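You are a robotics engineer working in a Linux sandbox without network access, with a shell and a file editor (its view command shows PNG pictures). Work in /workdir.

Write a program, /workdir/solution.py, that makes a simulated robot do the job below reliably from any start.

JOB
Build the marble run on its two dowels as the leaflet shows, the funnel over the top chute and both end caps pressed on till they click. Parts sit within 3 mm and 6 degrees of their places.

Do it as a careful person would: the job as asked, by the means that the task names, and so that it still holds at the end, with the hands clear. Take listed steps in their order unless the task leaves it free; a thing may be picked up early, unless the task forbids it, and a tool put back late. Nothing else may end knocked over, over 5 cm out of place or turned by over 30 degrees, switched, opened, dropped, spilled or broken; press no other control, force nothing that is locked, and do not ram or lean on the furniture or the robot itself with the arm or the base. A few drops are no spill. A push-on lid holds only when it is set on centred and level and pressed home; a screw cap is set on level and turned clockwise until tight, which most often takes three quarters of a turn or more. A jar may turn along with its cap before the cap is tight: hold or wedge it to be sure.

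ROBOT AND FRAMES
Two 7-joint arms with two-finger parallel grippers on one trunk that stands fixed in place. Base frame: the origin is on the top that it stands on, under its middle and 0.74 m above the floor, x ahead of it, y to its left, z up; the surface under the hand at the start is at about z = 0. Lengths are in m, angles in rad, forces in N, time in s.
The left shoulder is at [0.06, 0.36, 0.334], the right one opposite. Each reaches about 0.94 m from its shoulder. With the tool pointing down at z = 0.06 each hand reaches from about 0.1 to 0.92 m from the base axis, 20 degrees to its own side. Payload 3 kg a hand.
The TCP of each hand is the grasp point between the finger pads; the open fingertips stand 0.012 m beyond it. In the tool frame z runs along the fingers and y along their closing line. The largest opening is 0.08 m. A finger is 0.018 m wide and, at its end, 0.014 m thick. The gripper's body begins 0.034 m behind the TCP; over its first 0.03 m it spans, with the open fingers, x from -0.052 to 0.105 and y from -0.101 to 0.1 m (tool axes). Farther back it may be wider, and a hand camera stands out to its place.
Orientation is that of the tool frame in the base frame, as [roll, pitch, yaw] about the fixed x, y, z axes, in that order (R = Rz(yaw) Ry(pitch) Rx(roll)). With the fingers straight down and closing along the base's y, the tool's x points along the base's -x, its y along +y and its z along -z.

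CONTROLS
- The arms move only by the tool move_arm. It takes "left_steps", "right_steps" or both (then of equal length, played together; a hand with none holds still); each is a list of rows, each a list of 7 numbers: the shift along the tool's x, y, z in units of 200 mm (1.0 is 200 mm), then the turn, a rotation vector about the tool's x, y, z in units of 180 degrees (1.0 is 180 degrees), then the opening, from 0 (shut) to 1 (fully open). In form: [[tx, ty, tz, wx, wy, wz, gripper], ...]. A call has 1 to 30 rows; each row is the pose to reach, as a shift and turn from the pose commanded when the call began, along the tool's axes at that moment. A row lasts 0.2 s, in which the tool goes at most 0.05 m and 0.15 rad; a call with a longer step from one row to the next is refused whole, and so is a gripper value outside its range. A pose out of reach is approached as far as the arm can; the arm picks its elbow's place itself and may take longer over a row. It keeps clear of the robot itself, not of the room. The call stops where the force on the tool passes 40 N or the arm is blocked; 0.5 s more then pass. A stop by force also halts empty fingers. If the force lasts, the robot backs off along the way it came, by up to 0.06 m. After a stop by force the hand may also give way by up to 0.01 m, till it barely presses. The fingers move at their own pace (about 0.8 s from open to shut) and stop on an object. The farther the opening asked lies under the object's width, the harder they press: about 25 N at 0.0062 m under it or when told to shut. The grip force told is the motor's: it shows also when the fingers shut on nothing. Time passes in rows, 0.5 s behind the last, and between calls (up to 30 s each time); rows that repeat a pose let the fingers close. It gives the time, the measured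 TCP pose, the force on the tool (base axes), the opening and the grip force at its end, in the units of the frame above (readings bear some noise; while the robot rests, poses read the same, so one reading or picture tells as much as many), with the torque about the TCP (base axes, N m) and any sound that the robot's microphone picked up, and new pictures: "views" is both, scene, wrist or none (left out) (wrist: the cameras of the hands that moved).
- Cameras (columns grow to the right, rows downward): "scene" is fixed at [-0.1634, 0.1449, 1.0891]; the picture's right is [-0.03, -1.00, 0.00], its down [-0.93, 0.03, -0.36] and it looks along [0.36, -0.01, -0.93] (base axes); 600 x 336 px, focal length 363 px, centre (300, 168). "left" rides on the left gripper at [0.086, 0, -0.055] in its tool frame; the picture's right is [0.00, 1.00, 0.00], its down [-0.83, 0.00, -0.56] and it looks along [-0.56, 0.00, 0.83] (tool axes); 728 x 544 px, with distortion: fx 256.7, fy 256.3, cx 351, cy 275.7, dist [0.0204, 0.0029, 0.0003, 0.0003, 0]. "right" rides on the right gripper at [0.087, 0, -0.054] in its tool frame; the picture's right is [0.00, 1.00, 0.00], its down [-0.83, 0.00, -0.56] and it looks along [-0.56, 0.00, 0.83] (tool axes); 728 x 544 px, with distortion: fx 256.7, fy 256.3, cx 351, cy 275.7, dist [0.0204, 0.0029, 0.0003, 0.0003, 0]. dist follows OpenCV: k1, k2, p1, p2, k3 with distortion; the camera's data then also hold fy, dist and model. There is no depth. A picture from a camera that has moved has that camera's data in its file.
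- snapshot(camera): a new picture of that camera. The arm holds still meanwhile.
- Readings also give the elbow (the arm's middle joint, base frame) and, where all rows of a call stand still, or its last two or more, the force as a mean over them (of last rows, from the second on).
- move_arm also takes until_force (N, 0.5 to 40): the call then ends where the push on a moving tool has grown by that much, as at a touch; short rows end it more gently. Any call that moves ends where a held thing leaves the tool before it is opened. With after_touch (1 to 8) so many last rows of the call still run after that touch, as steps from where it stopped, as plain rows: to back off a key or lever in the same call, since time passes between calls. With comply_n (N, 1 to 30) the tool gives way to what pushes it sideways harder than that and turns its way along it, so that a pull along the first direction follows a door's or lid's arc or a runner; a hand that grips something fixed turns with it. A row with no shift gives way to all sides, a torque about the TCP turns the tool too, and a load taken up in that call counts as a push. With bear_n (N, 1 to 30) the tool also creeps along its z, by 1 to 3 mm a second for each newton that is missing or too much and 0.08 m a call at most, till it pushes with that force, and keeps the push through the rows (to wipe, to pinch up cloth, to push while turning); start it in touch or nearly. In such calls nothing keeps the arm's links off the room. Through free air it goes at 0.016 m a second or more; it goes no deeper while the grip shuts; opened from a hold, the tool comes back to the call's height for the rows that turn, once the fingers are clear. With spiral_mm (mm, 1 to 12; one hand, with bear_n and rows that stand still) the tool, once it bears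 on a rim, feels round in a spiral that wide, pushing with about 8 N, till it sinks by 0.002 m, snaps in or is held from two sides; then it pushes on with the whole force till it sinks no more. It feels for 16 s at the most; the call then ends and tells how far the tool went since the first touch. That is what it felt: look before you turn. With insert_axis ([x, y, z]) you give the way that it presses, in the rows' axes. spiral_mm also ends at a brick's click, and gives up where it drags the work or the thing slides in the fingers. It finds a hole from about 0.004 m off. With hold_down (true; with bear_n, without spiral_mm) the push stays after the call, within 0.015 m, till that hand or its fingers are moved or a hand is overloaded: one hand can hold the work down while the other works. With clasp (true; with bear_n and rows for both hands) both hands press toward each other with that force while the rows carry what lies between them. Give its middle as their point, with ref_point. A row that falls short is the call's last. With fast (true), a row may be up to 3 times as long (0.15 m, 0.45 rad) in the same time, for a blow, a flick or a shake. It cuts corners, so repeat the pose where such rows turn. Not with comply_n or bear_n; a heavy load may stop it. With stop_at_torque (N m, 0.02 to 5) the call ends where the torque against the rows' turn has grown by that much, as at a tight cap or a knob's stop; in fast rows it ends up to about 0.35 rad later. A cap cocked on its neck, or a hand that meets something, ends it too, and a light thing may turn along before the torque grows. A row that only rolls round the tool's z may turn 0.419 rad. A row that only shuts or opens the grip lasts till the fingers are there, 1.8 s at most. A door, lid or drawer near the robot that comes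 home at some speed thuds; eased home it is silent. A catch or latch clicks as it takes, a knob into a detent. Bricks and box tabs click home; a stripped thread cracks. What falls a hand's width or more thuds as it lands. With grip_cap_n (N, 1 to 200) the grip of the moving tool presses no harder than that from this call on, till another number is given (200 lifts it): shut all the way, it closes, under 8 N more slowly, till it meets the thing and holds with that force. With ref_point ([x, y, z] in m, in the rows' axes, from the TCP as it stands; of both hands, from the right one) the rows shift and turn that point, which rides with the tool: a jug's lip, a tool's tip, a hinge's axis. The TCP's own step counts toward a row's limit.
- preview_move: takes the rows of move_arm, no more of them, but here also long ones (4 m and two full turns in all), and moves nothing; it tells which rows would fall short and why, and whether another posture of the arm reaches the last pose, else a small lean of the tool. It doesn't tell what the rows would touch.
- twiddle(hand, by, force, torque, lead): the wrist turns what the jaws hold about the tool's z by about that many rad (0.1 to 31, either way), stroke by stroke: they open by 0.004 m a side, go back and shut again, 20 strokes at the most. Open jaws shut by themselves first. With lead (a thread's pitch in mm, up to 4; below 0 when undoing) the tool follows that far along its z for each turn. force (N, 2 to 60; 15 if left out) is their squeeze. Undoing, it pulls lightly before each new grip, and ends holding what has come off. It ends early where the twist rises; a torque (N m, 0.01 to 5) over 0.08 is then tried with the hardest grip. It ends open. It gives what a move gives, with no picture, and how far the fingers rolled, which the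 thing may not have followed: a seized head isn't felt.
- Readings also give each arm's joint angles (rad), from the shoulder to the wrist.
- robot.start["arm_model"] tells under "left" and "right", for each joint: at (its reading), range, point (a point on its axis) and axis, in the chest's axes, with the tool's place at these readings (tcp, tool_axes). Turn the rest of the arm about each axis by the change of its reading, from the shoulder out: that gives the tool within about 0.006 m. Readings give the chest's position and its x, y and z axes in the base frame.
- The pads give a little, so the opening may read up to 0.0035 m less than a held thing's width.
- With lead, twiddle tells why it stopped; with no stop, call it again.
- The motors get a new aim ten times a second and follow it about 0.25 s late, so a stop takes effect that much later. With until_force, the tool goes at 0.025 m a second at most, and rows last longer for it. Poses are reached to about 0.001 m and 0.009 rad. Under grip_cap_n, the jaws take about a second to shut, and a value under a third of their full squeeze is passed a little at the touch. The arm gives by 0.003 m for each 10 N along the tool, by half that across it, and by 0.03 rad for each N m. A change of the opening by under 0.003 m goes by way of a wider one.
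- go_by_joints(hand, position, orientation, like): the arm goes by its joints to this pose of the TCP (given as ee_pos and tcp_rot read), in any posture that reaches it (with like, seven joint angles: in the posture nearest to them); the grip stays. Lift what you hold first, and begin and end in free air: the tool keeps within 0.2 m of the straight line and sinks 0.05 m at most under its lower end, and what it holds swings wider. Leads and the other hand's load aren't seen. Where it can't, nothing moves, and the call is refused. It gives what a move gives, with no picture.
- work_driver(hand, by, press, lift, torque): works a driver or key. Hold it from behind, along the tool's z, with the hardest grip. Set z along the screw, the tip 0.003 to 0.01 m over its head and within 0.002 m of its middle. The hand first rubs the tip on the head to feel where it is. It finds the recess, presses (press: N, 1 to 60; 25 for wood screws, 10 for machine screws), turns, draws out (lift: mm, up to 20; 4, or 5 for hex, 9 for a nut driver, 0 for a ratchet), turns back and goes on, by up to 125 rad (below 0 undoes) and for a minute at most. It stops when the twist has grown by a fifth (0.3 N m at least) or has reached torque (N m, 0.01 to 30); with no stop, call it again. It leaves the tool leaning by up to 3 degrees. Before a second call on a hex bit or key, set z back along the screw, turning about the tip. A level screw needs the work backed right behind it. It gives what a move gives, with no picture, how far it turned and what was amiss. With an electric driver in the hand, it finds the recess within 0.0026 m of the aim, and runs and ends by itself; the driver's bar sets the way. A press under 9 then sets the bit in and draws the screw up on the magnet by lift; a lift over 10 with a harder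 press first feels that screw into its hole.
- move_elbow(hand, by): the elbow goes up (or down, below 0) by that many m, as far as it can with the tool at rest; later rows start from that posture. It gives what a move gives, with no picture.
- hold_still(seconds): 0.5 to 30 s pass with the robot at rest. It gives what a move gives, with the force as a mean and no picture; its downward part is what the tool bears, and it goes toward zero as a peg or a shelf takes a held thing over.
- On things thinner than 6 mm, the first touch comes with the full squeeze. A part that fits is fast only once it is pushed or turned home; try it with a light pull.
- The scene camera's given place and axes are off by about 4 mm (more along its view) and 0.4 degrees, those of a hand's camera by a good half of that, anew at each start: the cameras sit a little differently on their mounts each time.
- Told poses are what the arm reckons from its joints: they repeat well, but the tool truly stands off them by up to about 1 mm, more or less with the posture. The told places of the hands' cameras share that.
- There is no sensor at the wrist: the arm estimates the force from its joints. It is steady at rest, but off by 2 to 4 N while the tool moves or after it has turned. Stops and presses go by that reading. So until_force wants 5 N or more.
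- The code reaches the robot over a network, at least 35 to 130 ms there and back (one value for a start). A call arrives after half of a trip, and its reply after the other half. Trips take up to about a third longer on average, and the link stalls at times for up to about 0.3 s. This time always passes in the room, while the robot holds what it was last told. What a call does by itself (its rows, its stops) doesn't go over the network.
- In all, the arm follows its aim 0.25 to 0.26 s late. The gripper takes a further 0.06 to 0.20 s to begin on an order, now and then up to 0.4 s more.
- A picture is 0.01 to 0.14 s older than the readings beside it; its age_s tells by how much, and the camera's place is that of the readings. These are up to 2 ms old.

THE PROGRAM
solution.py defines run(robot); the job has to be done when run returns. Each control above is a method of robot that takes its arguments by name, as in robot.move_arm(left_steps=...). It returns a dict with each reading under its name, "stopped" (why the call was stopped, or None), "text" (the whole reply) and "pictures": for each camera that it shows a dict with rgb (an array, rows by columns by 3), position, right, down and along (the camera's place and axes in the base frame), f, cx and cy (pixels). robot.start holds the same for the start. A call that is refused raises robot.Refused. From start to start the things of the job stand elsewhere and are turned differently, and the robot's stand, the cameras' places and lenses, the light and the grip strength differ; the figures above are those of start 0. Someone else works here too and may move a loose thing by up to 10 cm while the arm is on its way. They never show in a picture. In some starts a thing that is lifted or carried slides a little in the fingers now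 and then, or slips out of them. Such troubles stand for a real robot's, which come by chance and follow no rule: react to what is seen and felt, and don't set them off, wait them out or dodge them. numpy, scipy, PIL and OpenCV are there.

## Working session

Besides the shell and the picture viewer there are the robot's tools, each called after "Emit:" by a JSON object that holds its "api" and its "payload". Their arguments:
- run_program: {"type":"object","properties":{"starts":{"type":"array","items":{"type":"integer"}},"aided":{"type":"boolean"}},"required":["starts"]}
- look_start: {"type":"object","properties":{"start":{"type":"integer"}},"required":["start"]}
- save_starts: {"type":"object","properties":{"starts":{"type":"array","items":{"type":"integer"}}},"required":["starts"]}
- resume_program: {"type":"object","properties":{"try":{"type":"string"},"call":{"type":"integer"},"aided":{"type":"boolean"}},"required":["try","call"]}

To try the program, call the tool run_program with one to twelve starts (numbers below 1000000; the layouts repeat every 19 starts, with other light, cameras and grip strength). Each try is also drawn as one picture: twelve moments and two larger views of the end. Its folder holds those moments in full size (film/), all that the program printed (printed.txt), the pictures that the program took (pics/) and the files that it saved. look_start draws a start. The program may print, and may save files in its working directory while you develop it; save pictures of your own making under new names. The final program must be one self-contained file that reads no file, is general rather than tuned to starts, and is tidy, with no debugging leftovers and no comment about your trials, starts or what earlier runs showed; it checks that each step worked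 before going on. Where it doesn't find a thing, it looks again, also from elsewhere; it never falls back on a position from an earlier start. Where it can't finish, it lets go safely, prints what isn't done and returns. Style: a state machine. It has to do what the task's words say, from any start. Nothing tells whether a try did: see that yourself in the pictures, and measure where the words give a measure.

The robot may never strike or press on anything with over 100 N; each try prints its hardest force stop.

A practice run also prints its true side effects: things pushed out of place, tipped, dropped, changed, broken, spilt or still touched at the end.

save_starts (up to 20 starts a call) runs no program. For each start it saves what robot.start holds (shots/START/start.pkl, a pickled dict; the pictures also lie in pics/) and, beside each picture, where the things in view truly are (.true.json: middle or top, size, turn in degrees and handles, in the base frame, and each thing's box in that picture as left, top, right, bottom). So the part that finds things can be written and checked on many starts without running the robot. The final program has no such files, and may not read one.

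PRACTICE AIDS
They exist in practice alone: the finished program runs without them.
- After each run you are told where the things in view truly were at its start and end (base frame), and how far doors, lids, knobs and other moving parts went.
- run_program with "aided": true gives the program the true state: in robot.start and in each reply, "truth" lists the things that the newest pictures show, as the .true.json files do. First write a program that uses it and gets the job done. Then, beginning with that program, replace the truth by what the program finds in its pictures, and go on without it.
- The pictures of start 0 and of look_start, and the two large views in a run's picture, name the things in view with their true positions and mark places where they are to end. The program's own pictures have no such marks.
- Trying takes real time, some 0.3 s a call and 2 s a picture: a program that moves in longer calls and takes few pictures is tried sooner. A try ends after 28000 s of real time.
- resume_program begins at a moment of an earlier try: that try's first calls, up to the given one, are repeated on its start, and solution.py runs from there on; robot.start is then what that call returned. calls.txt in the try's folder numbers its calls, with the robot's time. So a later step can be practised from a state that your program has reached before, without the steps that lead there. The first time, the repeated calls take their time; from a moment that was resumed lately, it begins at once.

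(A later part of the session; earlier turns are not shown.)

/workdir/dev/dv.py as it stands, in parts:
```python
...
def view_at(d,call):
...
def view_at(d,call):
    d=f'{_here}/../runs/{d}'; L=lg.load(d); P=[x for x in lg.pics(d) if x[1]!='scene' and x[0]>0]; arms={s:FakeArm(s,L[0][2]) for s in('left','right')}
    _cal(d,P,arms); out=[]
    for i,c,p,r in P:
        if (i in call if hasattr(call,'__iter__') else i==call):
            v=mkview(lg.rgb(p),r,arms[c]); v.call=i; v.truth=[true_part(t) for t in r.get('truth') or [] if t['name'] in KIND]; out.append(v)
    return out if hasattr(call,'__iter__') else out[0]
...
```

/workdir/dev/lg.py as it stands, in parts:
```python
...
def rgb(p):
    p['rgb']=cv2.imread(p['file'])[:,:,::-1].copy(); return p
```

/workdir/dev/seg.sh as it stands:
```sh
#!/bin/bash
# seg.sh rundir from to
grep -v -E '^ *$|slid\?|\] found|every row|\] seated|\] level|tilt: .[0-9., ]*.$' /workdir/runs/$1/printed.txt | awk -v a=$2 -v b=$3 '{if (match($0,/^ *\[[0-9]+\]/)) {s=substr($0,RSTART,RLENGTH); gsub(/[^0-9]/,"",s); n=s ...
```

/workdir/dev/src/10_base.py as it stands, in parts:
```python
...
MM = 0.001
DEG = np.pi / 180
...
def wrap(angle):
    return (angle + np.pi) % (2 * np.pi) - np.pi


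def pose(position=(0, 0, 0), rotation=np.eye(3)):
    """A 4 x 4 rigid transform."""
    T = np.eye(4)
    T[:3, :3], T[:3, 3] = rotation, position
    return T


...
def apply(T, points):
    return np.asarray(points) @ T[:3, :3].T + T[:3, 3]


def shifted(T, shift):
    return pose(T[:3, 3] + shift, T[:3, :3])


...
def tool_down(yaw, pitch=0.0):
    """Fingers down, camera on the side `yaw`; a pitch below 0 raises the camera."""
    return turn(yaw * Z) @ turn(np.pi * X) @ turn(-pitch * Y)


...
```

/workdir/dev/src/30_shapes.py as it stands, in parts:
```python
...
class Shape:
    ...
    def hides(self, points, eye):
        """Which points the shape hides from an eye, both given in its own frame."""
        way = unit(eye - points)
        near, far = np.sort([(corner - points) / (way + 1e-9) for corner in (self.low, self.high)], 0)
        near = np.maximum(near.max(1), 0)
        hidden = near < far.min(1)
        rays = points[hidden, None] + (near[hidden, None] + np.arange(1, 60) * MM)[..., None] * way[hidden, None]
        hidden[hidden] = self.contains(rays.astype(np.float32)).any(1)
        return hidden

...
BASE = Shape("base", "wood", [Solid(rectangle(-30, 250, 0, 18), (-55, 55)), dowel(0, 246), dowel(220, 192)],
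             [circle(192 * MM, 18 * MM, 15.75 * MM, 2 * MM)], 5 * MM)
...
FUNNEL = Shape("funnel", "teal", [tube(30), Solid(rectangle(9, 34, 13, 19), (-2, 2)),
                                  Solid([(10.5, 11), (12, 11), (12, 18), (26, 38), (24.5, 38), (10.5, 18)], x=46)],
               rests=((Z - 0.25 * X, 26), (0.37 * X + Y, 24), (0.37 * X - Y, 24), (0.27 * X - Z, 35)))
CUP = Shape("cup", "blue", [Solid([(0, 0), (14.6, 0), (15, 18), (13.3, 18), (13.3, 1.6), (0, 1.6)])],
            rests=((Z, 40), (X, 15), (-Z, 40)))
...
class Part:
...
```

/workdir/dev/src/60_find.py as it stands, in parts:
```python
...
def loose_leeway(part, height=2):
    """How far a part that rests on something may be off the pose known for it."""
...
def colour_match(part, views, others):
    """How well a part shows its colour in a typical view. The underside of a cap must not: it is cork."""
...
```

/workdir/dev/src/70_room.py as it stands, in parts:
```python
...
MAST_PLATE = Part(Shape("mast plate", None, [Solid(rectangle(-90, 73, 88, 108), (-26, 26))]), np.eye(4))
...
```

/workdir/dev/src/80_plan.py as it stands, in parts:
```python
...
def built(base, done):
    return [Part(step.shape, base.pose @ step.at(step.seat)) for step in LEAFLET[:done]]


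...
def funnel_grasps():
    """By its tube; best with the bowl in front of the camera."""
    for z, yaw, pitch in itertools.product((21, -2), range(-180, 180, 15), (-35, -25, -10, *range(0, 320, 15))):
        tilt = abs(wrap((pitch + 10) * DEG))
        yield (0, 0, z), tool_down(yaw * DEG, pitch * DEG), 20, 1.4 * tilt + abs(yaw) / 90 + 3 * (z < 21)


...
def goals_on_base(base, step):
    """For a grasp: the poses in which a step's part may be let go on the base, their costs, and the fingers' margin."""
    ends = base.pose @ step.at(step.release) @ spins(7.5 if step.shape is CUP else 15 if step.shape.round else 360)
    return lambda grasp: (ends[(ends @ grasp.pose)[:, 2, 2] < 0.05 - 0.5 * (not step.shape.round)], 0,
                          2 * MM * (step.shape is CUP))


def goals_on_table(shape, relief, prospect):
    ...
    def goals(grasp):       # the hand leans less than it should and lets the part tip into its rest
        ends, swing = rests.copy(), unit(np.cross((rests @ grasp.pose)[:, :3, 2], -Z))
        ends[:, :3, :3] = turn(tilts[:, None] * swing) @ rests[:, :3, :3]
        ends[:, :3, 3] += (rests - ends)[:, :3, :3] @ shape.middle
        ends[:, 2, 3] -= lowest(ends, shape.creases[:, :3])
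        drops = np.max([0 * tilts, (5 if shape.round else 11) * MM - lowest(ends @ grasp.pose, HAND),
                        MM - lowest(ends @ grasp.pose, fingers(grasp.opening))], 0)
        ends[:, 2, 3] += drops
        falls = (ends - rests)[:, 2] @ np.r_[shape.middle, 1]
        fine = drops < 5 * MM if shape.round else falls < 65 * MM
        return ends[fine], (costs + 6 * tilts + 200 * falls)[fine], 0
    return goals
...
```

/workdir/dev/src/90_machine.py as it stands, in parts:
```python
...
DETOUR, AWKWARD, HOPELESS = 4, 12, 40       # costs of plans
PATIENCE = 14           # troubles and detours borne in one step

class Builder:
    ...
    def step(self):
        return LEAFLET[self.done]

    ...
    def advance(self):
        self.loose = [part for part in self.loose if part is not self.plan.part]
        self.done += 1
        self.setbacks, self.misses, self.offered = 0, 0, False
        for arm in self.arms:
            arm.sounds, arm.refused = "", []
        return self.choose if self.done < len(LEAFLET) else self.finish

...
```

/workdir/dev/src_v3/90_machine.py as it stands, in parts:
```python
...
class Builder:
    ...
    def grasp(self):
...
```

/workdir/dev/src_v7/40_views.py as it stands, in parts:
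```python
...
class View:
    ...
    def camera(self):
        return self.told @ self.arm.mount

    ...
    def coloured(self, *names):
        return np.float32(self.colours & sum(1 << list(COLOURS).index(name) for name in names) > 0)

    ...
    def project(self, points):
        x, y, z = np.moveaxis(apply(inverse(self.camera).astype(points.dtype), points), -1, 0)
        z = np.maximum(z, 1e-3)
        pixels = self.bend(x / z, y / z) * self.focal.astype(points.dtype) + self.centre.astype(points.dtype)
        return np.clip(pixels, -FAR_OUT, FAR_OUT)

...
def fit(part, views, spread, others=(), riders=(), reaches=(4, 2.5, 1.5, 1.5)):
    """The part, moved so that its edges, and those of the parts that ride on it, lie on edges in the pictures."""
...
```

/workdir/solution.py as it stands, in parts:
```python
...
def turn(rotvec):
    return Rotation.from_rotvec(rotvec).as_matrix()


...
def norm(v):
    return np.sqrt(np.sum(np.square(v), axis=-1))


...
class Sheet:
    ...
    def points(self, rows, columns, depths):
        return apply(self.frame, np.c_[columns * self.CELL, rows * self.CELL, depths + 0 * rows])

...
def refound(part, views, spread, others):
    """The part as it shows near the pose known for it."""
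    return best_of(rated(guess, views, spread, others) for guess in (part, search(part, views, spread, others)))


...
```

```bash
cd /workdir/dev; for d in 037_start93 038_start100; do echo == $d; W=170 ./seg.sh $d 0 1000 | grep -E "STEP|Trouble|set down|built|Not done|retarget inf" | head -24; done
```

```text
== 037_start93
[26] STEP 10 DETOUR right funnel cost 68.7 w20 pick [410 228  32] yaw 300 pitch -32 grasp [ 0  0 -2] yaw 330 pitch 120 to [204  92  24] yaw 327 pitch 13
[41] set down funnel [202.  126.5  21.5] [-80.  -14.7  50.7] sc 0.24 <err [-2.  -0.5  1.5] y44 t90>
[65] STEP 10 DETOUR right funnel cost 32.8 w20 pick [198  91  17] yaw 133 pitch -15 grasp [ 2 -7 -2] yaw 105 pitch -105 to [244 -62  63] yaw 279 pitch -81
[86] set down funnel [213.4 -74.4  14.5] [  -1.7   14.7 -179.9] sc 0.01 <err [-32.6  39.6  -5.5] y69 t90>
[110] STEP 10 DETOUR right funnel cost 35.1 w48 pick [237 -99  24] yaw 140 pitch -0 grasp [43 -1 32] yaw 109 pitch -89 to [190  42  66] yaw 230 pitch -63
[131] set down funnel [203.9  42.5  12. ] [ -4.8  26.2 126.8] sc 0.01 <err [-11.1  -3.5  -3. ] y173 t63>
[154] STEP 10 DETOUR right funnel cost 21.6 w36 pick [246  39  16] yaw 190 pitch -12 grasp [ 1  0 15] yaw 35 pitch 13 to [180  56  36] yaw 353 pitch 14
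[174] set down funnel [196.   30.1  13.7] [  8.3  29.5 -25.9] sc 0.07 <err [18.   6.1 -6.3] y-25 t90>
[199] STEP 10 DETOUR left funnel cost 30.8 w20 pick [160  55  15] yaw 245 pitch -0 grasp [ 2  5 -2] yaw 255 pitch -90 to [234  24  48] yaw 81 pitch -67
[218] set down funnel [193.1  44.5  11.1] [  2.8   3.2 178.4] sc 0.04 <err [-20.9 -34.5  -9.9] y-177 t164>
[243] STEP 10 DETOUR left funnel cost 63.6 w20 pick [249  83  33] yaw 63 pitch -47 grasp [ 0  0 -2] yaw 300 pitch 120 to [ 221 -110   18] yaw 334 pitch 18
[264] set down funnel [217.8 -74.5  19.4] [-89.8 -19.1  64.8] sc 0.55 <err [-0.2 -0.5 -0.6] y65 t90>
[264] STEP 10 DETOUR left funnel cost 26.2 w20 pick [ 224 -110   15] yaw 155 pitch -0 grasp [ 2 -6 -2] yaw 105 pitch -90 to [171 124  49] yaw 99 pitch -67
[280] set down funnel [202.3 136.3  14.3] [ 0.1 13.5 -2. ] sc 0.00 <err [  6.3 -29.7  -4.7] y-2 t180>
[305] STEP 10 DETOUR right funnel cost 61.1 w20 pick [165 167  40] yaw 299 pitch 29 grasp [ 0  0 -2] yaw 240 pitch -150 to [243  49  24] yaw 28 pitch -36
Trouble: stopped in row 12 (right hand): the held thing left the tool
[344] STEP 10 DETOUR right funnel cost 27.8 w32 pick [125 124  17] yaw 200 pitch -38 grasp [ 3  8 15] yaw 58 pitch 32 to [187  58  84] yaw 359 pitch 21
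[365] set down funnel [195.6  42.8  18.6] [ -3.2  23.3 -41.2] sc 0.15 <err [23.6  6.8 -1.4] y-64 t90>
[390] STEP 10 DETOUR left funnel cost 32.4 w28 pick [147  57  14] yaw 10 pitch 0 grasp [ 1 -5  5] yaw 109 pitch -89 to [171 128  63] yaw 97 pitch -64
[407] set down funnel [201.8  33.9  14.4] [ 0.8 14.1 -1.2] sc 0.00 <err [-93.2 -27.1  -5.6] y-74 t90>
Trouble: no way to take the funnel
[459] STEP 10 DETOUR right funnel cost 30.8 w20 pick [308  55  41] yaw 190 pitch 34 grasp [ 0  0 -2] yaw 15 pitch -75 to [232  23  26] yaw 283 pitch -35
Trouble: the funnel is not where it was seen
Trouble: no way to take the funnel
== 038_start100
[26] STEP 10 DETOUR left funnel cost 28.4 w20 pick [ 226 -132   15] yaw 33 pitch -0 grasp [ 2  6 -2] yaw 255 pitch -90 to [234  94  48] yaw 81 pitch -67
[48] set down funnel [200.6 104.8  13.8] [   1.5   18.8 -179.5] sc 0.00 <err [-21.4 -49.2  -7.2] y144 t164>
[73] STEP 10 DETOUR right funnel cost 62.3 w20 pick [252 135  32] yaw 9 pitch -45 grasp [ 0  0 -2] yaw 315 pitch 120 to [214  71  20] yaw 329 pitch 10
[89] set down funnel [208.7 107.1  19.1] [-90.2 -18.3  67.2] sc 0.47 <err [ 0.7 -0.9 -0.9] y67 t90>
[89] STEP 10 DETOUR left funnel cost 28.8 w20 pick [217  72  15] yaw 157 pitch 0 grasp [ 2 -5 -2] yaw 105 pitch -90 to [ 178 -155   48] yaw 144 pitch -67
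[110] set down funnel [ 192.4 -123.4   14.1] [ 2.8 15.6 47.2] sc 0.01 <err [   4.4   -6.4 -100.9] y45 t168>
[135] STEP 10 DETOUR right funnel cost 19.8 w36 pick [ 190 -176   17] yaw 260 pitch -38 grasp [ 1 -1 15] yaw 359 pitch -37 to [224 124  42] yaw 193 pitch -5
[153] set down funnel [211.6 100.6  15.5] [  -4.5   19.8 -142.8] sc 0.10 <err [-18.4   6.6  -4.5] y-156 t90>
[176] STEP 10 DETOUR right funnel cost 29.5 w20 pick [248 124  15] yaw 294 pitch -1 grasp [ 2 -7 -2] yaw 105 pitch -90 to [ 154 -158   49] yaw 234 pitch -67
[197] set down funnel [ 122.4 -143.7   14.1] [  1.5  17.6 133.9] sc 0.00 <err [ 6.4 40.3 -6.9] y141 t164>
[222] STEP 10 DETOUR left funnel cost 63.1 w20 pick [ 145 -206   34] yaw 82 pitch 28 grasp [ 0  0 -2] yaw 240 pitch -150 to [179 136  24] yaw 118 pitch -36
[239] set down funnel [144.2 141.5  21. ] [  89.6  -20.  -156.8] sc 0.61 <err [-0.8  0.5  1. ] y-157 t90>
[239] STEP 10 DETOUR left funnel cost 33.6 w20 pick [179 134  18] yaw 113 pitch -15 grasp [ 3  8 -2] yaw 255 pitch -105 to [234  92  64] yaw 81 pitch -81
[255] set down funnel [204.3 106.4  14.8] [   1.7   13.7 -178.9] sc 0.00 <err [-83.7 -13.6  -5.2] y-79 t90>
[280] STEP 10 DETOUR right funnel cost 36.8 w36 pick [287 146  16] yaw 290 pitch -25 grasp [ 7  7 15] yaw 62 pitch 48 to [207 170  83] yaw 220 pitch 29
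Trouble: the hand met something on its way to the funnel
[315] STEP 10 DETOUR left funnel cost 42.6 w48 pick [283 139  15] yaw 120 pitch 12 grasp [ 7  5 19] yaw 246 pitch -63 to [ 201 -119   83] yaw 86 pitch -40
Trouble: the funnel sits awry in the fingers
[359] STEP 10 DETOUR left funnel cost 28.4 w20 pick [ 218 -138   16] yaw 135 pitch -0 grasp [ 2  7 -2] yaw 255 pitch -90 to [234  93  49] yaw 81 pitch -67
[380] set down funnel [204.8  99.2  15.8] [ -2.3   6.5 169.8] sc 0.37 <err [ -0.2 -12.8  -5.2] y151 t164>
[405] STEP 10 DETOUR right funnel cost 63.1 w20 pick [234  92  33] yaw 287 pitch -30 grasp [ 0  0 -2] yaw 45 pitch 135 to [175 163  22] yaw 347 pitch 22
[422] set down funnel [148.9 142.1  19.7] [  89.7  -16.9 -111.5] sc 0.52 <err [ 0.9 -0.9 -0.3] y-111 t90>
[422] STEP 10 DETOUR right funnel cost 28.6 w20 pick [179 162  14] yaw 158 pitch -0 grasp [ 1  4 -2] yaw 255 pitch -90 to [186 135  48] yaw 216 pitch -67
[439] set down funnel [208.2  95.1  11.1] [ -8.1   6.1 -44.6] sc 0.19 <err [  12.2   -2.9 -105.9] y-45 t171>
```

```bash
cd /workdir/dev; python3 - <<'E'
def sub(f,a,b):
    s=open(f).read(); assert s.count(a)==1,(f,a,s.count(a)); open(f,'w').write(s.replace(a,b,1))
S,P,M,R='src/30_shapes.py','src/80_plan.py','src/90_machine.py','src/70_room.py'
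sub(P,'''    """By its tube; best with the bowl in front of the camera."""
    for z, yaw, pitch in itertools.product((21, -2), range(-180, 180, 15), (-35, -25, -10, *range(0, 320, 15))):
        tilt = abs(wrap((pitch + 10) * DEG))
        yield (0, 0, z), tool_down(yaw * DEG, pitch * DEG), 20, 1.4 * tilt + abs(yaw) / 90 + 3 * (z < 21)
''','''    """Best by the top of its tube, with the bowl in front of the camera; else by its foot or across the bowl's rim."""
    for yaw, pitch in itertools.product(range(-180, 180, 15), (-35, -25, -10, *range(0, 320, 15))):
        cost = 1.4 * abs(wrap((pitch + 10) * DEG)) + abs(yaw) / 90
        for place, width, extra in ((0, 0, 21), 20, 0), ((0, 0, -2), 20, 3), ((46, 0, 40), 52, 14):
            yield place, tool_down(yaw * DEG, pitch * DEG), width, cost + extra
''')
sub(P,'''        fine = drops < 5 * MM if shape.round else falls < 65 * MM
''','''        fine = drops < (5 if shape.round else 14) * MM
''')
sub(P,'(5 if shape.round else 11) * MM - lowest','(5 if shape.round else 8) * MM - lowest')
sub(S,'rests=((Z - 0.25 * X, 26)','rests=((Z - 0.25 * X, 10)')
E
./build.sh; grep "found funnel" ../runs/037_start93/printed.txt | cut -c1-100 | head -9; N=3 timeout 400 ./two.sh t38.py 027_start93:26 028_start100:27 027_start93:110  | cut -c1-190
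```

```text
built
[26] found funnel [407.4 264.9  27.2] [-168.6  -25.8   87.9] sc 0.52 <err [ 0.4 -1.1 -0.8] y88 t152>
[65] found funnel [204.4 126.3  20. ] [-90.5 -19.   43.4] sc 0.41 <err [ 0.4 -0.7  0. ] y44 t90>
[110] found funnel [ 245.7 -114.4   19.8] [-89.9 -19.   69.3] sc 0.44 <err [-0.3 -0.4 -0.2] y69 t90>
[154] found funnel [215.7  45.8  15. ] [ 63.6   5.1 173.4] sc 0.50 <err [ 0.7 -0.2  0. ] y173 t63>
[199] found funnel [178.3  23.9  19.2] [ 89.6 -18.3 -24.8] sc 0.49 <err [ 0.3 -0.1 -0.8] y-25 t90>
[243] found funnel [213.6  78.7  21.2] [-173.4  -14.8 -176.9] sc 0.58 <err [-0.4 -0.3  0.2] y-177 t1
[305] found funnel [196.5 166.1  18.9] [178.8  -0.3  -1.1] sc 0.60 <err [ 0.5  0.1 -0.1] y-2 t180>
[344] found funnel [ 96.9 119.5  19. ] [  89.5  -19.9 -162.1] sc 0.45 <err [-0.1 -0.5 -1. ] y-163 t9
[390] found funnel [172.3  35.5  19. ] [-89.9 -19.  -64.4] sc 0.47 <err [ 0.3 -0.5 -1. ] y-64 t90>
== 027_start93:26 done 10
  10 DETOUR left funnel cost 35.0 w36 pick [386 262  21] yaw 60 pitch -12 grasp [ 0  0 15] yaw 151 pitch -23 to [224 -46  17] yaw 48 pitch 6 roll 0 -> [ -71.   -5. -119.] drop 2 87s
  10  left funnel cost 22.1 w52 pick [226 -96  26] yaw 335 pitch 30 grasp [46  0 40] yaw 120 pitch -60 to [365 109 244] yaw 30 pitch -60 roll -10  28s
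== 028_start100:27 done 10
  10 DETOUR left funnel cost 29.0 w20 pick [ 226 -132   15] yaw 33 pitch -0 grasp [ 2  6 -2] yaw 255 pitch -90 to [ 176 -170   22] yaw 25 pitch -0 roll -3 -> [ 90. -20. 115.] drop 6 31s
  10  right funnel cost 19.7 w52 pick [ 196 -113   26] yaw 205 pitch -30 grasp [46  0 40] yaw 60 pitch 60 to [365  59 243] yaw 330 pitch 60 roll -10  32s
== 027_start93:110 done 10
  10 DETOUR right funnel cost 35.2 w20 pick [211 -34  33] yaw 306 pitch 16 grasp [ 0  0 -2] yaw 120 pitch -150 to [221  68  24] yaw 287 pitch -36 roll 9 -> [-116.  -21. -151.] drop 0 46s
  10  left funnel cost 19.7 w52 pick [197  11  26] yaw 290 pitch 30 grasp [46  0 40] yaw 120 pitch -60 to [365 109 244] yaw 30 pitch -60 roll -10  26s
```

```bash
cd /workdir/dev; python3 - <<'E'
def sub(f,a,b):
    s=open(f).read(); assert s.count(a)==1,(f,a,s.count(a)); open(f,'w').write(s.replace(a,b,1))
S,P,M,R='src/30_shapes.py','src/80_plan.py','src/90_machine.py','src/70_room.py'
sub(P,'''        for place, width, extra in ((0, 0, 21), 20, 0), ((0, 0, -2), 20, 3), ((46, 0, 40), 52, 14):
            yield place, tool_down(yaw * DEG, pitch * DEG), width, cost + extra
''','''        for rank, (x, z, width) in enumerate(((0, 21, 20), (0, -2, 20), (46, 40, 52))):
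            yield (x, 0, z), tool_down(yaw * DEG, pitch * DEG), width, cost + 3 * rank
''')
sub(P,'''    return lambda grasp: (ends[(ends @ grasp.pose)[:, 2, 2] < 0.05 - 0.5 * (not step.shape.round)], 0,
                          2 * MM * (step.shape is CUP))
''','''    return lambda grasp: (ends[(ends @ grasp.pose)[:, 2, 2] < 0.05 - 0.5 * (not step.shape.round)],
                          25 * (grasp.width > 40 * MM), 2 * MM * (step.shape is CUP))      # a rim gives a poor hold
''')
E
./build.sh; sed -i 's/^PATIENCE = 14/PATIENCE = 4/; s/return self.choose if self.done < len(LEAFLET) else self.finish/return self.finish/' ../solution.py
```

```text
built
```

Emit:
{"api": "resume_program", "payload": {"try": "024_start100", "call": 419, "aided": true}}

```text
start 100: the program ran to its end; ended at 1892 s after 159 calls; force stops 0; side effects: none; picture: runs/039_start100/film.png
truly, at the start (base frame, m): catch cup middle [0.173, -0.153, 0.009], turned 109.0 degrees; medium spacer middle [0.271, -0.102, 0.024], turned 92.0 degrees; marble chute middle [0.397, 0.377, 0.013], turned -180.0 degrees; short spacer middle [0.567, -0.247, 0.012], turned 20.0 degrees; long spacer middle [0.445, -0.148, 0.036], turned 18.0 degrees; marble chute middle [0.365, 0.235, 0.034], turned -180.0 degrees; short spacer middle [0.478, -0.304, 0.012], turned 81.0 degrees; long spacer middle [0.488, -0.072, 0.036], turned -86.0 degrees; marble chute middle [0.365, 0.187, 0.034], turned -180.0 degrees; marble funnel middle [0.265, -0.223, 0.023], turned -96.0 degrees; red end cap middle [0.258, 0.032, 0.007], turned -73.0 degrees; red end cap middle [0.187, -0.025, 0.007], turned 167.0 degrees; marble run leaflet middle [0.621, 0.007, 0.133], turned -90.0 degrees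; chute rest middle [0.365, 0.235, 0.022], turned -90.0 degrees; marble run base middle [0.365, -0.005, 0.123], turned -90.0 degrees; spacer rack middle [0.365, -0.235, 0.015], turned -90.0 degrees
truly, at the end (base frame, m): catch cup middle [0.366, -0.087, 0.023], turned -123.0 degrees; short spacer middle [0.366, -0.114, 0.03], turned 100.0 degrees; medium spacer middle [0.364, 0.105, 0.042], turned 117.0 degrees; marble chute middle [0.365, -0.005, 0.126], turned 90.0 degrees; short spacer middle [0.366, -0.115, 0.154], turned 45.0 degrees; long spacer middle [0.365, 0.106, 0.154], turned 43.0 degrees; marble chute middle [0.365, -0.004, 0.064], turned -90.0 degrees; short spacer middle [0.364, 0.106, 0.092], turned 120.0 degrees; long spacer middle [0.365, -0.115, 0.092], turned -101.0 degrees; marble chute middle [0.365, -0.004, 0.188], turned -90.0 degrees; marble funnel middle [0.208, 0.109, 0.015], turned 148.0 degrees; red end cap middle [0.258, 0.032, 0.007], turned -73.0 degrees; red end cap middle [0.187, -0.025, 0.007], turned 167.0 degrees
```

```bash
cd /workdir/dev; W=170 ./seg.sh 039_start100 0 1000 | grep -v "at pick" | head -40
```

```text
[26] STEP 10 DETOUR left funnel cost 25.7 w52 pick [237 -72  25] yaw 33 pitch 15 grasp [46  1 40] yaw 240 pitch -75 to [188  94  48] yaw 106 pitch -72
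[35] close funnel [226.6 -95.5  18.9] [ 89.6 -18.2 123.3] sc 0.00 <err [-1.4 -0.5 -1.1] y123 t90> [-0.7  0.3  0.2]
Trouble: the funnel is not where it was seen
[63] STEP 10 DETOUR left funnel cost 113.9 w52 pick [237 -73  26] yaw 213 pitch -15 grasp [47  0 40] yaw 345 pitch 75 to [156 127  47] yaw 161 pitch -6
[73] close funnel [219.3 -83.5   9.9] [ 59.6 -89.2 153.4] sc 0.33 <err [ -8.7  11.5 -10.1] y123 t90> [-0.4  0.7 -0.3]
[76] grip 49.50 [3.  0.1 1.1]
[76] pinched funnel [219.3 -83.4   9.9] [ 74.4 -89.5 138.5] sc 0.36 <err [ -8.7  11.6 -10.1] y123 t90>
[79] in hand funnel [141.9 145.4 327.2] [ -79.6  -44.2 -120.7] sc 0.29 <err [ 6.9 16.4  3.2] y81 t83> [ 0.8  0.9 -0.2] [ 0.1  0.1 -1.3] 48.80
[79] retarget 50.71
  [82] move_arm head pan, tilt: [0.094, 1.114] | stopped in row 9 (left hand): TOUCH
  [83] move_arm head pan, tilt: [0.094, 1.114] | stopped in row 2 (left hand): TOUCH
[85] set down funnel [142.9 145.4  20.8] [ -88.   -20.3 -115.7] sc 0.00 <err [ 45.9 -22.6   5.8] y75 t63>
[110] STEP 10 DETOUR left funnel cost 58.0 w36 pick [ 91 137  16] yaw 100 pitch -25 grasp [ 1 -1 16] yaw 43 pitch -62 to [231  95  27] yaw 182 pitch -18
[121] close funnel [ 96.8 168.2  15.5] [-62.5   4.1  74.9] sc 0.57 <err [-0.2  0.2  0.5] y75 t63> [0.4 0.6 0.8]
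[124] grip 34.50 [-0.3  0.4  2.3]
[124] pinched funnel [ 96.7 168.7  15.6] [-62.6   4.1  74.2] sc 0.53 <err [-0.3  0.7  0.6] y74 t63>
[127] in hand funnel [203.  106.  338.8] [-82.5   2.6 153.9] sc 0.56 <err [-0.   1.  -0.2] y154 t83> [-0.3 -0.5 -0.2] [-0.   0.2  0.2] 34.30
[127] retarget 46.14
[131] set down funnel [208.8 105.   18.7] [-78.6 -11.5 154. ] sc 0.30 <err [ 0.8 -4.   3.7] y148 t63>
[156] STEP 10 DETOUR right funnel cost 16.1 w52 pick [184 100  31] yaw 224 pitch 15 grasp [45 -7 44] yaw 60 pitch -45 to [183 112  35] yaw 239 pitch -38
Not done: funnel, end cap, end cap
real 832 cpu 266
```

```bash
cd /workdir/dev; sed -n '/^def view_at/,/^def track/p' dv.py | head -20; sed -n '/^def show/,/^def label/p' dv.py | head; python - <<'E'
from dv import *
v=view_at('039_start100',35)
v=v[-1] if isinstance(v,tuple) else v
p=Part(FUNNEL,pose(rotation=Rotation.from_euler('xyz',[89.6,-19,123],degrees=True).as_matrix())); p.pose=shifted(p.pose,np.array([228,-95,20])*MM-p.middle)
print(fit(p,[v],loose_leeway(p,.7)).score, colour_match(p,[v],[]))
im=np.hstack([v.rgb,np.dstack([v.coloured('teal')*255]*3)]).astype(np.uint8)
cv2.imwrite('/tmp/a.png',cv2.resize(im[...,::-1],None,fx=.8,fy=.8))
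px=v.project(apply(p.pose,FUNNEL.body[:10])).astype(int); print([v.rgb[y,x].tolist() for x,y in px])
E
sed -n 1,75p src/40_views.py
```

```text
def view_at(d,call):
    d=f'{_here}/../runs/{d}'; L=lg.load(d); f=d+'/mounts2.pkl'; P=[x for x in lg.pics(d) if x[1]!='scene' and x[0]>0]; arms={s:FakeArm(s,L[0][2]) for s in('left','right')}
    if not os.path.exists(f):
        vs=[mkview(lg.rgb(p),r,arms[c]) for i,c,p,r in P[:15]]
        for a in arms.values(): calibrate(a,[v for v in vs if v.arm is a])
        pickle.dump({s:a.mount for s,a in arms.items()},open(f,'wb'))
    for s,m in pickle.load(open(f,'rb')).items(): arms[s].mount=m
    out=[]
    for i,c,p,r in P:
        if (i in call if hasattr(call,'__iter__') else i==call):
            v=mkview(lg.rgb(p),r,arms[c]); v.call=i; v.truth=[true_part(t) for t in r.get('truth') or [] if t['name'] in KIND]; out.append(v)
    return out if hasattr(call,'__iter__') else out[0]
def track(d,name,a,b):
def view_at(d,call):
    d=f'{_here}/../runs/{d}'; L=lg.load(d); P=[x for x in lg.pics(d) if x[1]!='scene' and x[0]>0]; arms={s:FakeArm(s,L[0][2]) for s in('left','right')}
    _cal(d,P,arms); out=[]
    for i,c,p,r in P:
        if (i in call if hasattr(call,'__iter__') else i==call):
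            v=mkview(lg.rgb(p),r,arms[c]); v.call=i; v.truth=[true_part(t) for t in r.get('truth') or [] if t['name'] in KIND]; out.append(v)
    return out if hasattr(call,'__iter__') else out[0]
def show(v,parts,P=None,half=None,out=400,others=(),gain=1.3,draw=True):
    if P is None: P=parts[0].middle
    if half is None: half=norm(parts[0].shape.high-parts[0].shape.low)*0.6
    e=v.camera[:3,3]; z=P-e; dist=norm(z); z=z/dist; x=unit(np.cross(z,Z)); y=np.cross(z,x)
    g=(np.arange(out)+0.5)/out*2-1
    uv=v.project(P+half*(g[None,:,None]*x+g[:,None,None]*y)).astype(np.float32)
    im=np.clip(cv2.remap(v.rgb[:,:,::-1].copy(),uv,None,cv2.INTER_CUBIC)*gain,0,255).astype(np.uint8)
    for p in parts if draw else ():
        q=v.edges(p,others,np.eye(4))[:,:3]-e; s=dist/(q@z)
        for u,w in np.c_[(q@x*s/half+1)/2*out-.5,(q@y*s/half+1)/2*out-.5]:
0.6577795210224793 1
[[75, 112, 114], [66, 136, 134], [23, 53, 52], [48, 93, 94], [98, 103, 108], [46, 99, 97], [72, 141, 140], [47, 95, 96], [34, 64, 66], [88, 117, 122]]


# ------------------------------------------------------------------ pictures

# Hue (degrees) and saturation ranges once the picture is balanced on the table's grey.
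COLOURS = {"red": (-15, 11, 0.3, 1), "wood": (16, 46, 0.19, 0.56), "yellow": (37, 56, 0.52, 1),
           "green": (108, 149, 0.24, 1), "teal": (153, 188, 0.26, 1), "blue": (205, 234, 0.25, 1),
           "white": (10, 90, 0.03, 0.22), "orange": (15, 37, 0.56, 1)}
FAR_OUT = 3000      # pixel position of what lies beside or behind the camera


def sample(image, pixels):
    """Image values at a 2-D array of pixel positions; 0 outside the image."""
    return cv2.remap(image, pixels.astype(np.float32), None, cv2.INTER_LINEAR).astype(np.float32)


class View:
    """One picture of a hand camera, with the place it was taken from."""
    FINGER = np.array([(x * w, y, z) for x in (-1, 1) for w, y, z in
                       ((10, 1.5, 13), (10, 16, 13), (12, 1.5, -40), (12, 30, -40))]) * MM

    def __init__(self, picture, arm):
        self.arm, self.tool, self.width = arm, arm.pose, arm.width
        axes = np.transpose([picture["right"], picture["down"], picture["along"]])
        self.told = pose(picture["position"], turn(rotvec(axes)))
        self.focal = np.array([picture["f"], picture.get("fy", picture["f"])])
        self.centre = np.array([picture["cx"], picture["cy"]])
        self.lens = np.array(picture.get("dist", np.zeros(5)))
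        self.rgb = np.ascontiguousarray(picture["rgb"], np.uint8)
        self.clear = self.outside(apply(self.tool, (self.FINGER + self.width / 2 * Y) * [1, side, 1]) for side in (1, -1))
        palm = int(self.project(apply(self.tool, np.array([13, 0, -33]) * MM))[1])
        self.clear[:4] = self.clear[palm:] = self.clear[:, :4] = self.clear[:, -4:] = 0

    def outside(self, hulls):
        """A mask of the pixels that lie outside some convex bodies."""
        mask = np.ones(self.rgb.shape[:2], np.uint8)
        for pixels in map(self.project, hulls):
            pixels = pixels[np.abs(pixels).max(1) < FAR_OUT]
            if len(pixels):
                cv2.fillConvexPoly(mask, cv2.convexHull(np.int32(pixels + 0.5)), 0)
        return mask

    def without(self, parts):
        """The view with some parts masked."""
        view = copy.copy(self)
        view.colours, view.grain = self.colours, self.grain
        view.clear = self.clear * cv2.erode(self.outside(hull for part in parts for hull in part.hulls), None, iterations=3)
        return view

    @property
    def camera(self):
        return self.told @ self.arm.mount

    @cached_property
    def colours(self):
        """For each pixel, one bit for each of the kit's colours."""
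        balanced = cv2.GaussianBlur(self.rgb / self.arm.grey, None, 0.7)
        hue, saturation, value = cv2.split(cv2.cvtColor(balanced, cv2.COLOR_RGB2HSV))
        hue[hue > 300] -= 360
        return sum(((hue > h0) & (hue < h1) & (saturation > s0) & (saturation <= s1) & (value > 0.15))
                   .astype(np.uint8) << bit for bit, (h0, h1, s0, s1) in enumerate(COLOURS.values()))

    def coloured(self, *names):
        return np.float32(self.colours & sum(1 << list(COLOURS).index(name) for name in names) > 0)

    @cached_property
    def grain(self):
        """The doubled direction of edges as vectors, finely and coarsely blurred."""
        root = cv2.GaussianBlur(np.sqrt(self.rgb + np.float32(4)), None, 0.7)
        dx, dy = cv2.Scharr(root, -1, 1, 0) / 32, cv2.Scharr(root, -1, 0, 1) / 32
        xx, xy, yy = (np.einsum("ijk,ijk->ij", a, b) for a, b in ((dx, dx), (dx, dy), (dy, dy)))
        vectors = cv2.merge([xx - yy, 2 * xy]) / (xx + yy + 0.5 ** 2)[..., None]
        return (128 + 127 * np.dstack([cv2.GaussianBlur(vectors, None, s) for s in (1, 3)])).astype(np.uint8)

    def bend(self, x, y):
```

View /tmp/a.png

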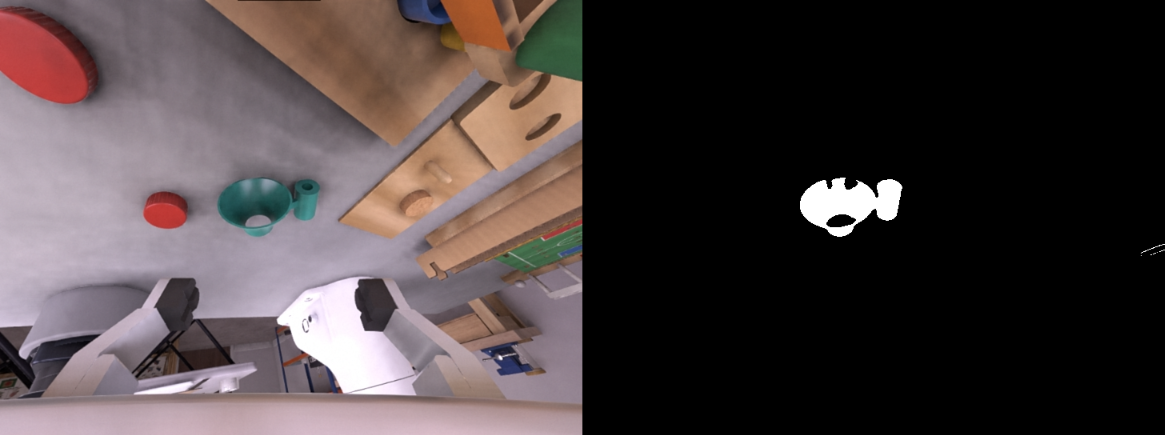

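```bash
cd /workdir/dev; python3 - <<'E'
def sub(f,a,b):
    s=open(f).read(); assert s.count(a)==1,(f,a,s.count(a)); open(f,'w').write(s.replace(a,b,1))
S,P,M,R='src/30_shapes.py','src/80_plan.py','src/90_machine.py','src/70_room.py'
sub(S,'''        rays = points[hidden, None] + (near[hidden, None] + np.arange(1, 60) * MM)[..., None] * way[hidden, None]
''','''        spans = np.minimum(near[hidden, None] + np.arange(1, 60) * MM, norm(eye - points)[hidden, None])
        rays = points[hidden, None] + spans[..., None] * way[hidden, None]
''')
E
./build.sh; sed -n 75,208p src/40_views.py; python - <<'E'
from dv import *
v=view_at('039_start100',35)
p=Part(FUNNEL,pose(rotation=Rotation.from_euler('xyz',[89.6,-19,123],degrees=True).as_matrix())); p.pose=shifted(p.pose,np.array([228,-95,20])*MM-p.middle)
base=Part(BASE,pose([.365,.105,0],turn(-90*DEG*Z)))
print(refound(p,[v],loose_leeway(p,.7),[MAST_PLATE,base,*built(base,10)]).score)
E
sed -i 's/^PATIENCE = 14/PATIENCE = 3/; s/return self.choose if self.done < len(LEAFLET) else self.finish/return self.finish/' ../solution.py
```

```text
built
    def bend(self, x, y):
        k1, k2, p1, p2, k3 = self.lens.tolist()
        r2 = np.minimum(x * x + y * y, 9)
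        gain = 1 + r2 * (k1 + r2 * (k2 + r2 * k3)) + 2 * (p1 * y + p2 * x)
        return np.stack([x * gain + p2 * r2, y * gain + p1 * r2], -1)

    def project(self, points):
        x, y, z = np.moveaxis(apply(inverse(self.camera).astype(points.dtype), points), -1, 0)
        z = np.maximum(z, 1e-3)
        pixels = self.bend(x / z, y / z) * self.focal.astype(points.dtype) + self.centre.astype(points.dtype)
        return np.clip(pixels, -FAR_OUT, FAR_OUT)

    def pixels_of(self, points):
        """The nearest rows and columns within the picture."""
        return tuple(np.clip(self.project(points)[:, ::-1] + 0.5, 0, np.array(self.clear.shape) - 1).astype(int).T)

    def rays(self, pixels):
        """Directions in the camera's frame."""
        flat = bent = (pixels - self.centre) / self.focal
        for _ in range(8):
            flat = flat + bent - self.bend(*flat.T)
        return unit(np.c_[flat, np.ones(len(flat))])

    def sees(self, points, others=()):
        """Which points are in the picture and hidden neither by the hand nor by some parts."""
        seen = sample(self.clear, self.project(points)[None])[0] > 0 if len(points) else np.zeros(0, bool)
        for other in others:
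            back = inverse(other.pose)
            seen[seen] = ~other.shape.hides(apply(back, points[seen]), apply(back, self.camera[:3, 3]))
        return seen

    def edges(self, part, others, frame):
        """The edges of a part that should show in this picture, in some frame."""
        edges, T = part.shape.edges(apply(inverse(part.pose), self.camera[:3, 3])), inverse(frame) @ part.pose
        edges = edges[self.sees(apply(part.pose, edges[:, :3]), [other for other in others if other is not part])]
        return np.hstack([apply(T, edges[:, :3]), edges[:, 3:] @ T[:3, :3].T])

    def trace(self, T, edges):
        """Pixels of edges at a pose, and the directions across them."""
        pixels = self.project(apply(T, edges[:, :3]))
        along = unit(self.project(apply(T, edges[:, :3] + 1e-4 * edges[:, 3:])) - pixels)
        return pixels, along[:, ::-1] * [1, -1]

    def find_edges(self, pixels, across, reach):
        """How far off the nearest clear edge lies from each pixel, and how clear it is (0 to 1)."""
        offsets = np.arange(-2 * reach - 2, 2 * reach + 2.1, 0.5)
        lines = pixels[:, None] + offsets[:, None] * across[:, None]
        along = across[:, None, ::-1] * [1, -1]
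        strips = np.sqrt([sample(self.rgb, lines + s * along) + 4 for s in (-1, 0, 1)])
        slope = norm(ndimage.gaussian_filter1d(2 * strips.mean(0), 1.2, axis=1, order=1))
        askew = norm(ndimage.gaussian_filter1d((strips[2] - strips[0]) / 2, 1.2, axis=1))
        rise = norm(ndimage.gaussian_filter1d(strips.mean(0) ** 4.4, 1.2, axis=1, order=1))     # in units of light
        before, at, after = rise[:, :-2], rise[:, 1:-1], rise[:, 2:]
        clarity = (slope ** 2 / (slope ** 2 + 9 * askew ** 2 + 0.3 ** 2))[:, 1:-1] * (at > before) * (at >= after)
        fine = np.clip(0.25 * (after - before) / np.maximum(2 * at - before - after, 1e-6), -0.25, 0.25)
        merit = clarity * slope[:, 1:-1] ** 0.3 * np.exp(-0.5 * (offsets[1:-1] / reach) ** 2)
        best = np.arange(len(pixels)), merit.argmax(1)
        return (offsets[1:-1] + fine)[best], clarity[best]


def leeway(shift, swing):
    """How far a pose may be off along (mm) and about (degrees) its own axes."""
    return np.r_[np.broadcast_to(shift, 3) * MM, np.broadcast_to(swing, 3) * DEG] + 1e-6


def edge_equations(view, T, edges, reach):
    """For each edge: its motion in the picture per twist of the part, its offset and its clarity."""
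    pixels, across = view.trace(T, edges)
    points = edges[:, :3]
    rate = np.transpose([np.sum((view.project(apply(T, points + 1e-4 * axis)) - pixels) * across, 1) / 1e-4
                         for axis in (X, Y, Z)])
    return np.c_[rate, np.cross(points, rate), np.transpose(view.find_edges(pixels, across, reach))]


def robust_step(rates, offsets, clarity, reach, spread, gone):
    """The step that best meets edge equations, given the prior spread and the way gone so far."""
    step = np.zeros(len(spread))
    for scale in np.geomspace(reach, max(0.3 * reach, 0.6), 5):
        weighted = rates.T * clarity / (1 + ((offsets - rates @ step) / scale) ** 2) ** 2
        step = np.linalg.solve(weighted @ rates + np.diag(spread ** -2), weighted @ offsets - gone / spread ** 2)
    return step


def fit(part, views, spread, others=(), riders=(), reaches=(4, 2.5, 1.5, 1.5)):
    """The part, moved so that its edges, and those of the parts that ride on it, lie on edges in the pictures."""
    gone, score = np.zeros(6), 0.0
    riding = [(view, view.edges(rider, [part, *riders, *others], part.pose @ part.hinge))
              for view in views for rider in riders]
    for count, reach in enumerate(reaches):
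        T = nudged(part.pose @ part.hinge, gone)
        if count % 2 == 0:
            seen = [(view, view.edges(part.nudged(gone), [*riders, *others], T)) for view in views]
        rows = [edge_equations(view, T, edges, reach) for view, edges in seen + riding if len(edges) > 8]
        if not rows:
            return Part(part.shape, part.pose)
        rows = np.vstack(rows)
        rates, offsets, clarity = rows[:, :6], rows[:, 6], rows[:, 7]
        step = robust_step(rates, offsets, clarity, reach, spread, gone)
        gone += step
        score = np.mean(clarity * np.exp(-0.5 * (offsets - rates @ step) ** 2))
    return part.nudged(gone, score)


def best_views(part, views, count=4):
    """The views that show most of a part, from nearest."""
    body = apply(part.pose, part.shape.body[:40])
    merit = [view.sees(body).mean() ** 2 / norm(view.camera[:3, 3] - part.middle) for view in views]
    return [views[i] for i in np.argsort(merit)[::-1][:count] if merit[i] > 0]


def search(part, views, spread, others=(), tries=150):
    """The part, moved to where colours and edge directions suit it best, by ever finer random trials."""
    random, clues = np.random.default_rng(1), []
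    frame, body = part.pose @ part.hinge, apply(inverse(part.hinge), part.shape.body[:50])
    for view in views:
        edges = random.permutation(view.edges(part, others, frame))[:160]
        if len(edges) > 8:
            angle = 2 * heading(view.trace(frame, edges)[1])
            clues.append((view, np.vstack([body, edges[:, :3]]).astype(np.float32),
                          np.tile(np.c_[np.cos(angle), np.sin(angle)], 2), view.coloured(part.shape.colour)))
    elite = np.zeros((1, 6))
    for scale in (1, 0.5, 0.25, 0.12, 0.06):
        twists = np.vstack([elite, random.choice(elite, tries) + random.normal(0, scale * spread, (tries, 6))])
        R, t = np.float32(frame[:3, :3] @ turn(twists[:, 3:])), np.float32(apply(frame, twists[:, :3]))
        merit = -0.002 * np.sum((twists / spread) ** 2, 1)
        for view, points, directions, coloured in clues:
            pixels = view.project(points @ R.transpose(0, 2, 1) + t[:, None])
            clear = sample(view.clear, pixels)
            agreement = np.einsum("hnk,nk->hn", sample(view.grain, pixels[:, 50:]) / 128 - 1, directions)
            merit += np.mean(agreement * clear[:, 50:], 1) / len(clues)
            if part.shape.colour != "wood":
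                merit += np.mean((sample(coloured, pixels[:, :50]) - 0.7) * clear[:, :50], 1) / len(clues)
        elite = twists[np.argsort(-merit)[:8]]
    return part.nudged(elite[0], merit.max())
0.6577795210224793
```

Emit:
{"api": "resume_program", "payload": {"try": "024_start100", "call": 419, "aided": true}}

```text
start 100: the program ran to its end; ended at 1616 s after 94 calls; force stops 0; side effects: none; picture: runs/040_start100/film.png
truly, at the start (base frame, m): catch cup middle [0.173, -0.153, 0.009], turned 109.0 degrees; medium spacer middle [0.271, -0.102, 0.024], turned 92.0 degrees; marble chute middle [0.397, 0.377, 0.013], turned -180.0 degrees; short spacer middle [0.567, -0.247, 0.012], turned 20.0 degrees; long spacer middle [0.445, -0.148, 0.036], turned 18.0 degrees; marble chute middle [0.365, 0.235, 0.034], turned -180.0 degrees; short spacer middle [0.478, -0.304, 0.012], turned 81.0 degrees; long spacer middle [0.488, -0.072, 0.036], turned -86.0 degrees; marble chute middle [0.365, 0.187, 0.034], turned -180.0 degrees; marble funnel middle [0.265, -0.223, 0.023], turned -96.0 degrees; red end cap middle [0.258, 0.032, 0.007], turned -73.0 degrees; red end cap middle [0.187, -0.025, 0.007], turned 167.0 degrees; marble run leaflet middle [0.621, 0.007, 0.133], turned -90.0 degrees; chute rest middle [0.365, 0.235, 0.022], turned -90.0 degrees; marble run base middle [0.365, -0.005, 0.123], turned -90.0 degrees; spacer rack middle [0.365, -0.235, 0.015], turned -90.0 degrees
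truly, at the end (base frame, m): medium spacer middle [0.364, 0.105, 0.042], turned 117.0 degrees; marble chute middle [0.365, -0.005, 0.126], turned 90.0 degrees; long spacer middle [0.365, 0.106, 0.154], turned 43.0 degrees; marble chute middle [0.365, -0.004, 0.064], turned -90.0 degrees; short spacer middle [0.364, 0.106, 0.092], turned 120.0 degrees; long spacer middle [0.365, -0.115, 0.092], turned -101.0 degrees; marble chute middle [0.365, -0.004, 0.188], turned -90.0 degrees; marble funnel middle [0.364, 0.075, 0.222], turned -90.0 degrees; red end cap middle [0.258, 0.032, 0.007], turned -73.0 degrees; red end cap middle [0.187, -0.025, 0.007], turned 167.0 degrees
```

```bash
cd /workdir/dev; W=170 ./seg.sh 040_start100 0 1000 | grep -v "at pick" | head -40
```

```text
[26] STEP 10 DETOUR left funnel cost 25.4 w52 pick [237 -72  24] yaw 33 pitch 15 grasp [46  0 40] yaw 240 pitch -75 to [188  95  48] yaw 106 pitch -72
[35] close funnel [226.8 -95.2  19.7] [ 90.3 -19.3 122.9] sc 0.65 <err [-1.2 -0.2 -0.3] y123 t90> [-0.6  0.6  0.3]
[38] grip 49.00 [-1.7 -1.9 -0.2]
[38] pinched funnel [226.6 -94.7  20.2] [ 90.4 -19.1 122.8] sc 0.60 <err [-0.4  0.3  0.2] y123 t90>
[42] in hand funnel [200.8 105.  322.6] [   5.8    3.1 -136.3] sc 0.66 <err [-0.2 -0.   0.6] y-136 t6> [ 3.5 -0.7 -1.7] [-2.2 -5.6 -2.1] 48.10
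[42] retarget 41.39
[47] set down funnel [249.3 -87.3  20.1] [  90.3  -19.3 -158.9] sc 0.63 <err [-0.7  0.7  0.1] y-159 t90>
[47] STEP 10 DETOUR left funnel cost 17.9 w52 pick [229 -73  25] yaw 111 pitch 30 grasp [46  0 40] yaw 240 pitch -60 to [188  95  35] yaw 106 pitch -57
[53] close funnel [249.4 -87.7  20.1] [  90.3  -19.2 -158.9] sc 0.65 <err [-0.6  0.3  0.1] y-159 t90> [ 0.1 -0.4  0. ]
[56] grip 48.80 [ 1.7 -0.8 -2.8]
[56] pinched funnel [249.5 -87.7  20.2] [  89.8  -19.1 -158.7] sc 0.62 <err [-0.5  0.3  0.2] y-159 t90>
[59] in hand funnel [202.4 106.6 322.6] [   7.     9.5 -136.5] sc 0.55 <err [-0.6  0.6  0.6] y-137 t12> [-1.1  0.6  0.8] [-0.8  0.8 -3.3] 47.80
[59] retarget 5.04
  [62] move_arm head pan, tilt: [0.094, 1.114] | stopped in row 12 (left hand): TOUCH
[65] set down funnel [201.7 104.   13.9] [   5.4   13.1 -134.6] sc 0.69 <err [-0.3 -0.  -0.1] y-135 t14>
[65] STEP 10  right funnel cost 2.8 w20 pick [222 125  23] yaw 210 pitch 4 grasp [ 0  0 21] yaw 345 pitch -10 to [364 105 225] yaw 255 pitch -10
[75] close funnel [201.5 103.1  13.2] [   5.2   13.  -134.7] sc 0.66 <err [-0.5 -0.9 -0.8] y-135 t14> [-0.1 -0.9 -0.7]
[78] grip 18.60 [0.1 0.7 0. ]
[78] pinched funnel [201.7 102.6  13.4] [   5.5   12.8 -133.8] sc 0.58 <err [-0.3 -0.4 -0.6] y-134 t14>
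[79] vantages 0.28 [-60. 120.  60.  60.]
[82] in hand funnel [428.1 134.6 286. ] [  6.1  10.8 -82.3] sc 0.70 <err [-0.9 -0.4  0. ] y-82 t12> [ -3.7   1.8 -14.4] [ 5.2 11.1  7.1] 17.70
[82] retarget 1.09
Trouble: the funnel has to come in another way
[82] vantages 0.33 [  0. 120.  60.   0.]
[84] in hand funnel [423.7  74.1 306.6] [  0.2   0.  -90. ] sc 0.72 <err [-0.3 -0.9 -0.4] y-90 t0> [-0.   0.1 -0.2] [-0.1 -0.2 -0.1] 17.70
[84] retarget 1.07
[84] base base [364.3  -5.1 123. ] [  0.   -0.  -89.9] sc 0.67 <err [-0.7 -1.1 -0. ] y-90 t0> [ 0.  -0.1  0.2]
[88] entry 0.47 [-0.3 -0.4  0.5] [-0.2 -0.2 -0.2]
[89] down -0.33 [-0.4 -0.1 -0.3] [ 0.1  0.3 -0.1]
[91] verify funnel [364.2  73.8 221.4] [ -0.3   2.2 -90.1] sc 0.65 <err [ 0.2 -1.2 -0.6] y-90 t2>
The marble run is built.
real 418 cpu 83
```

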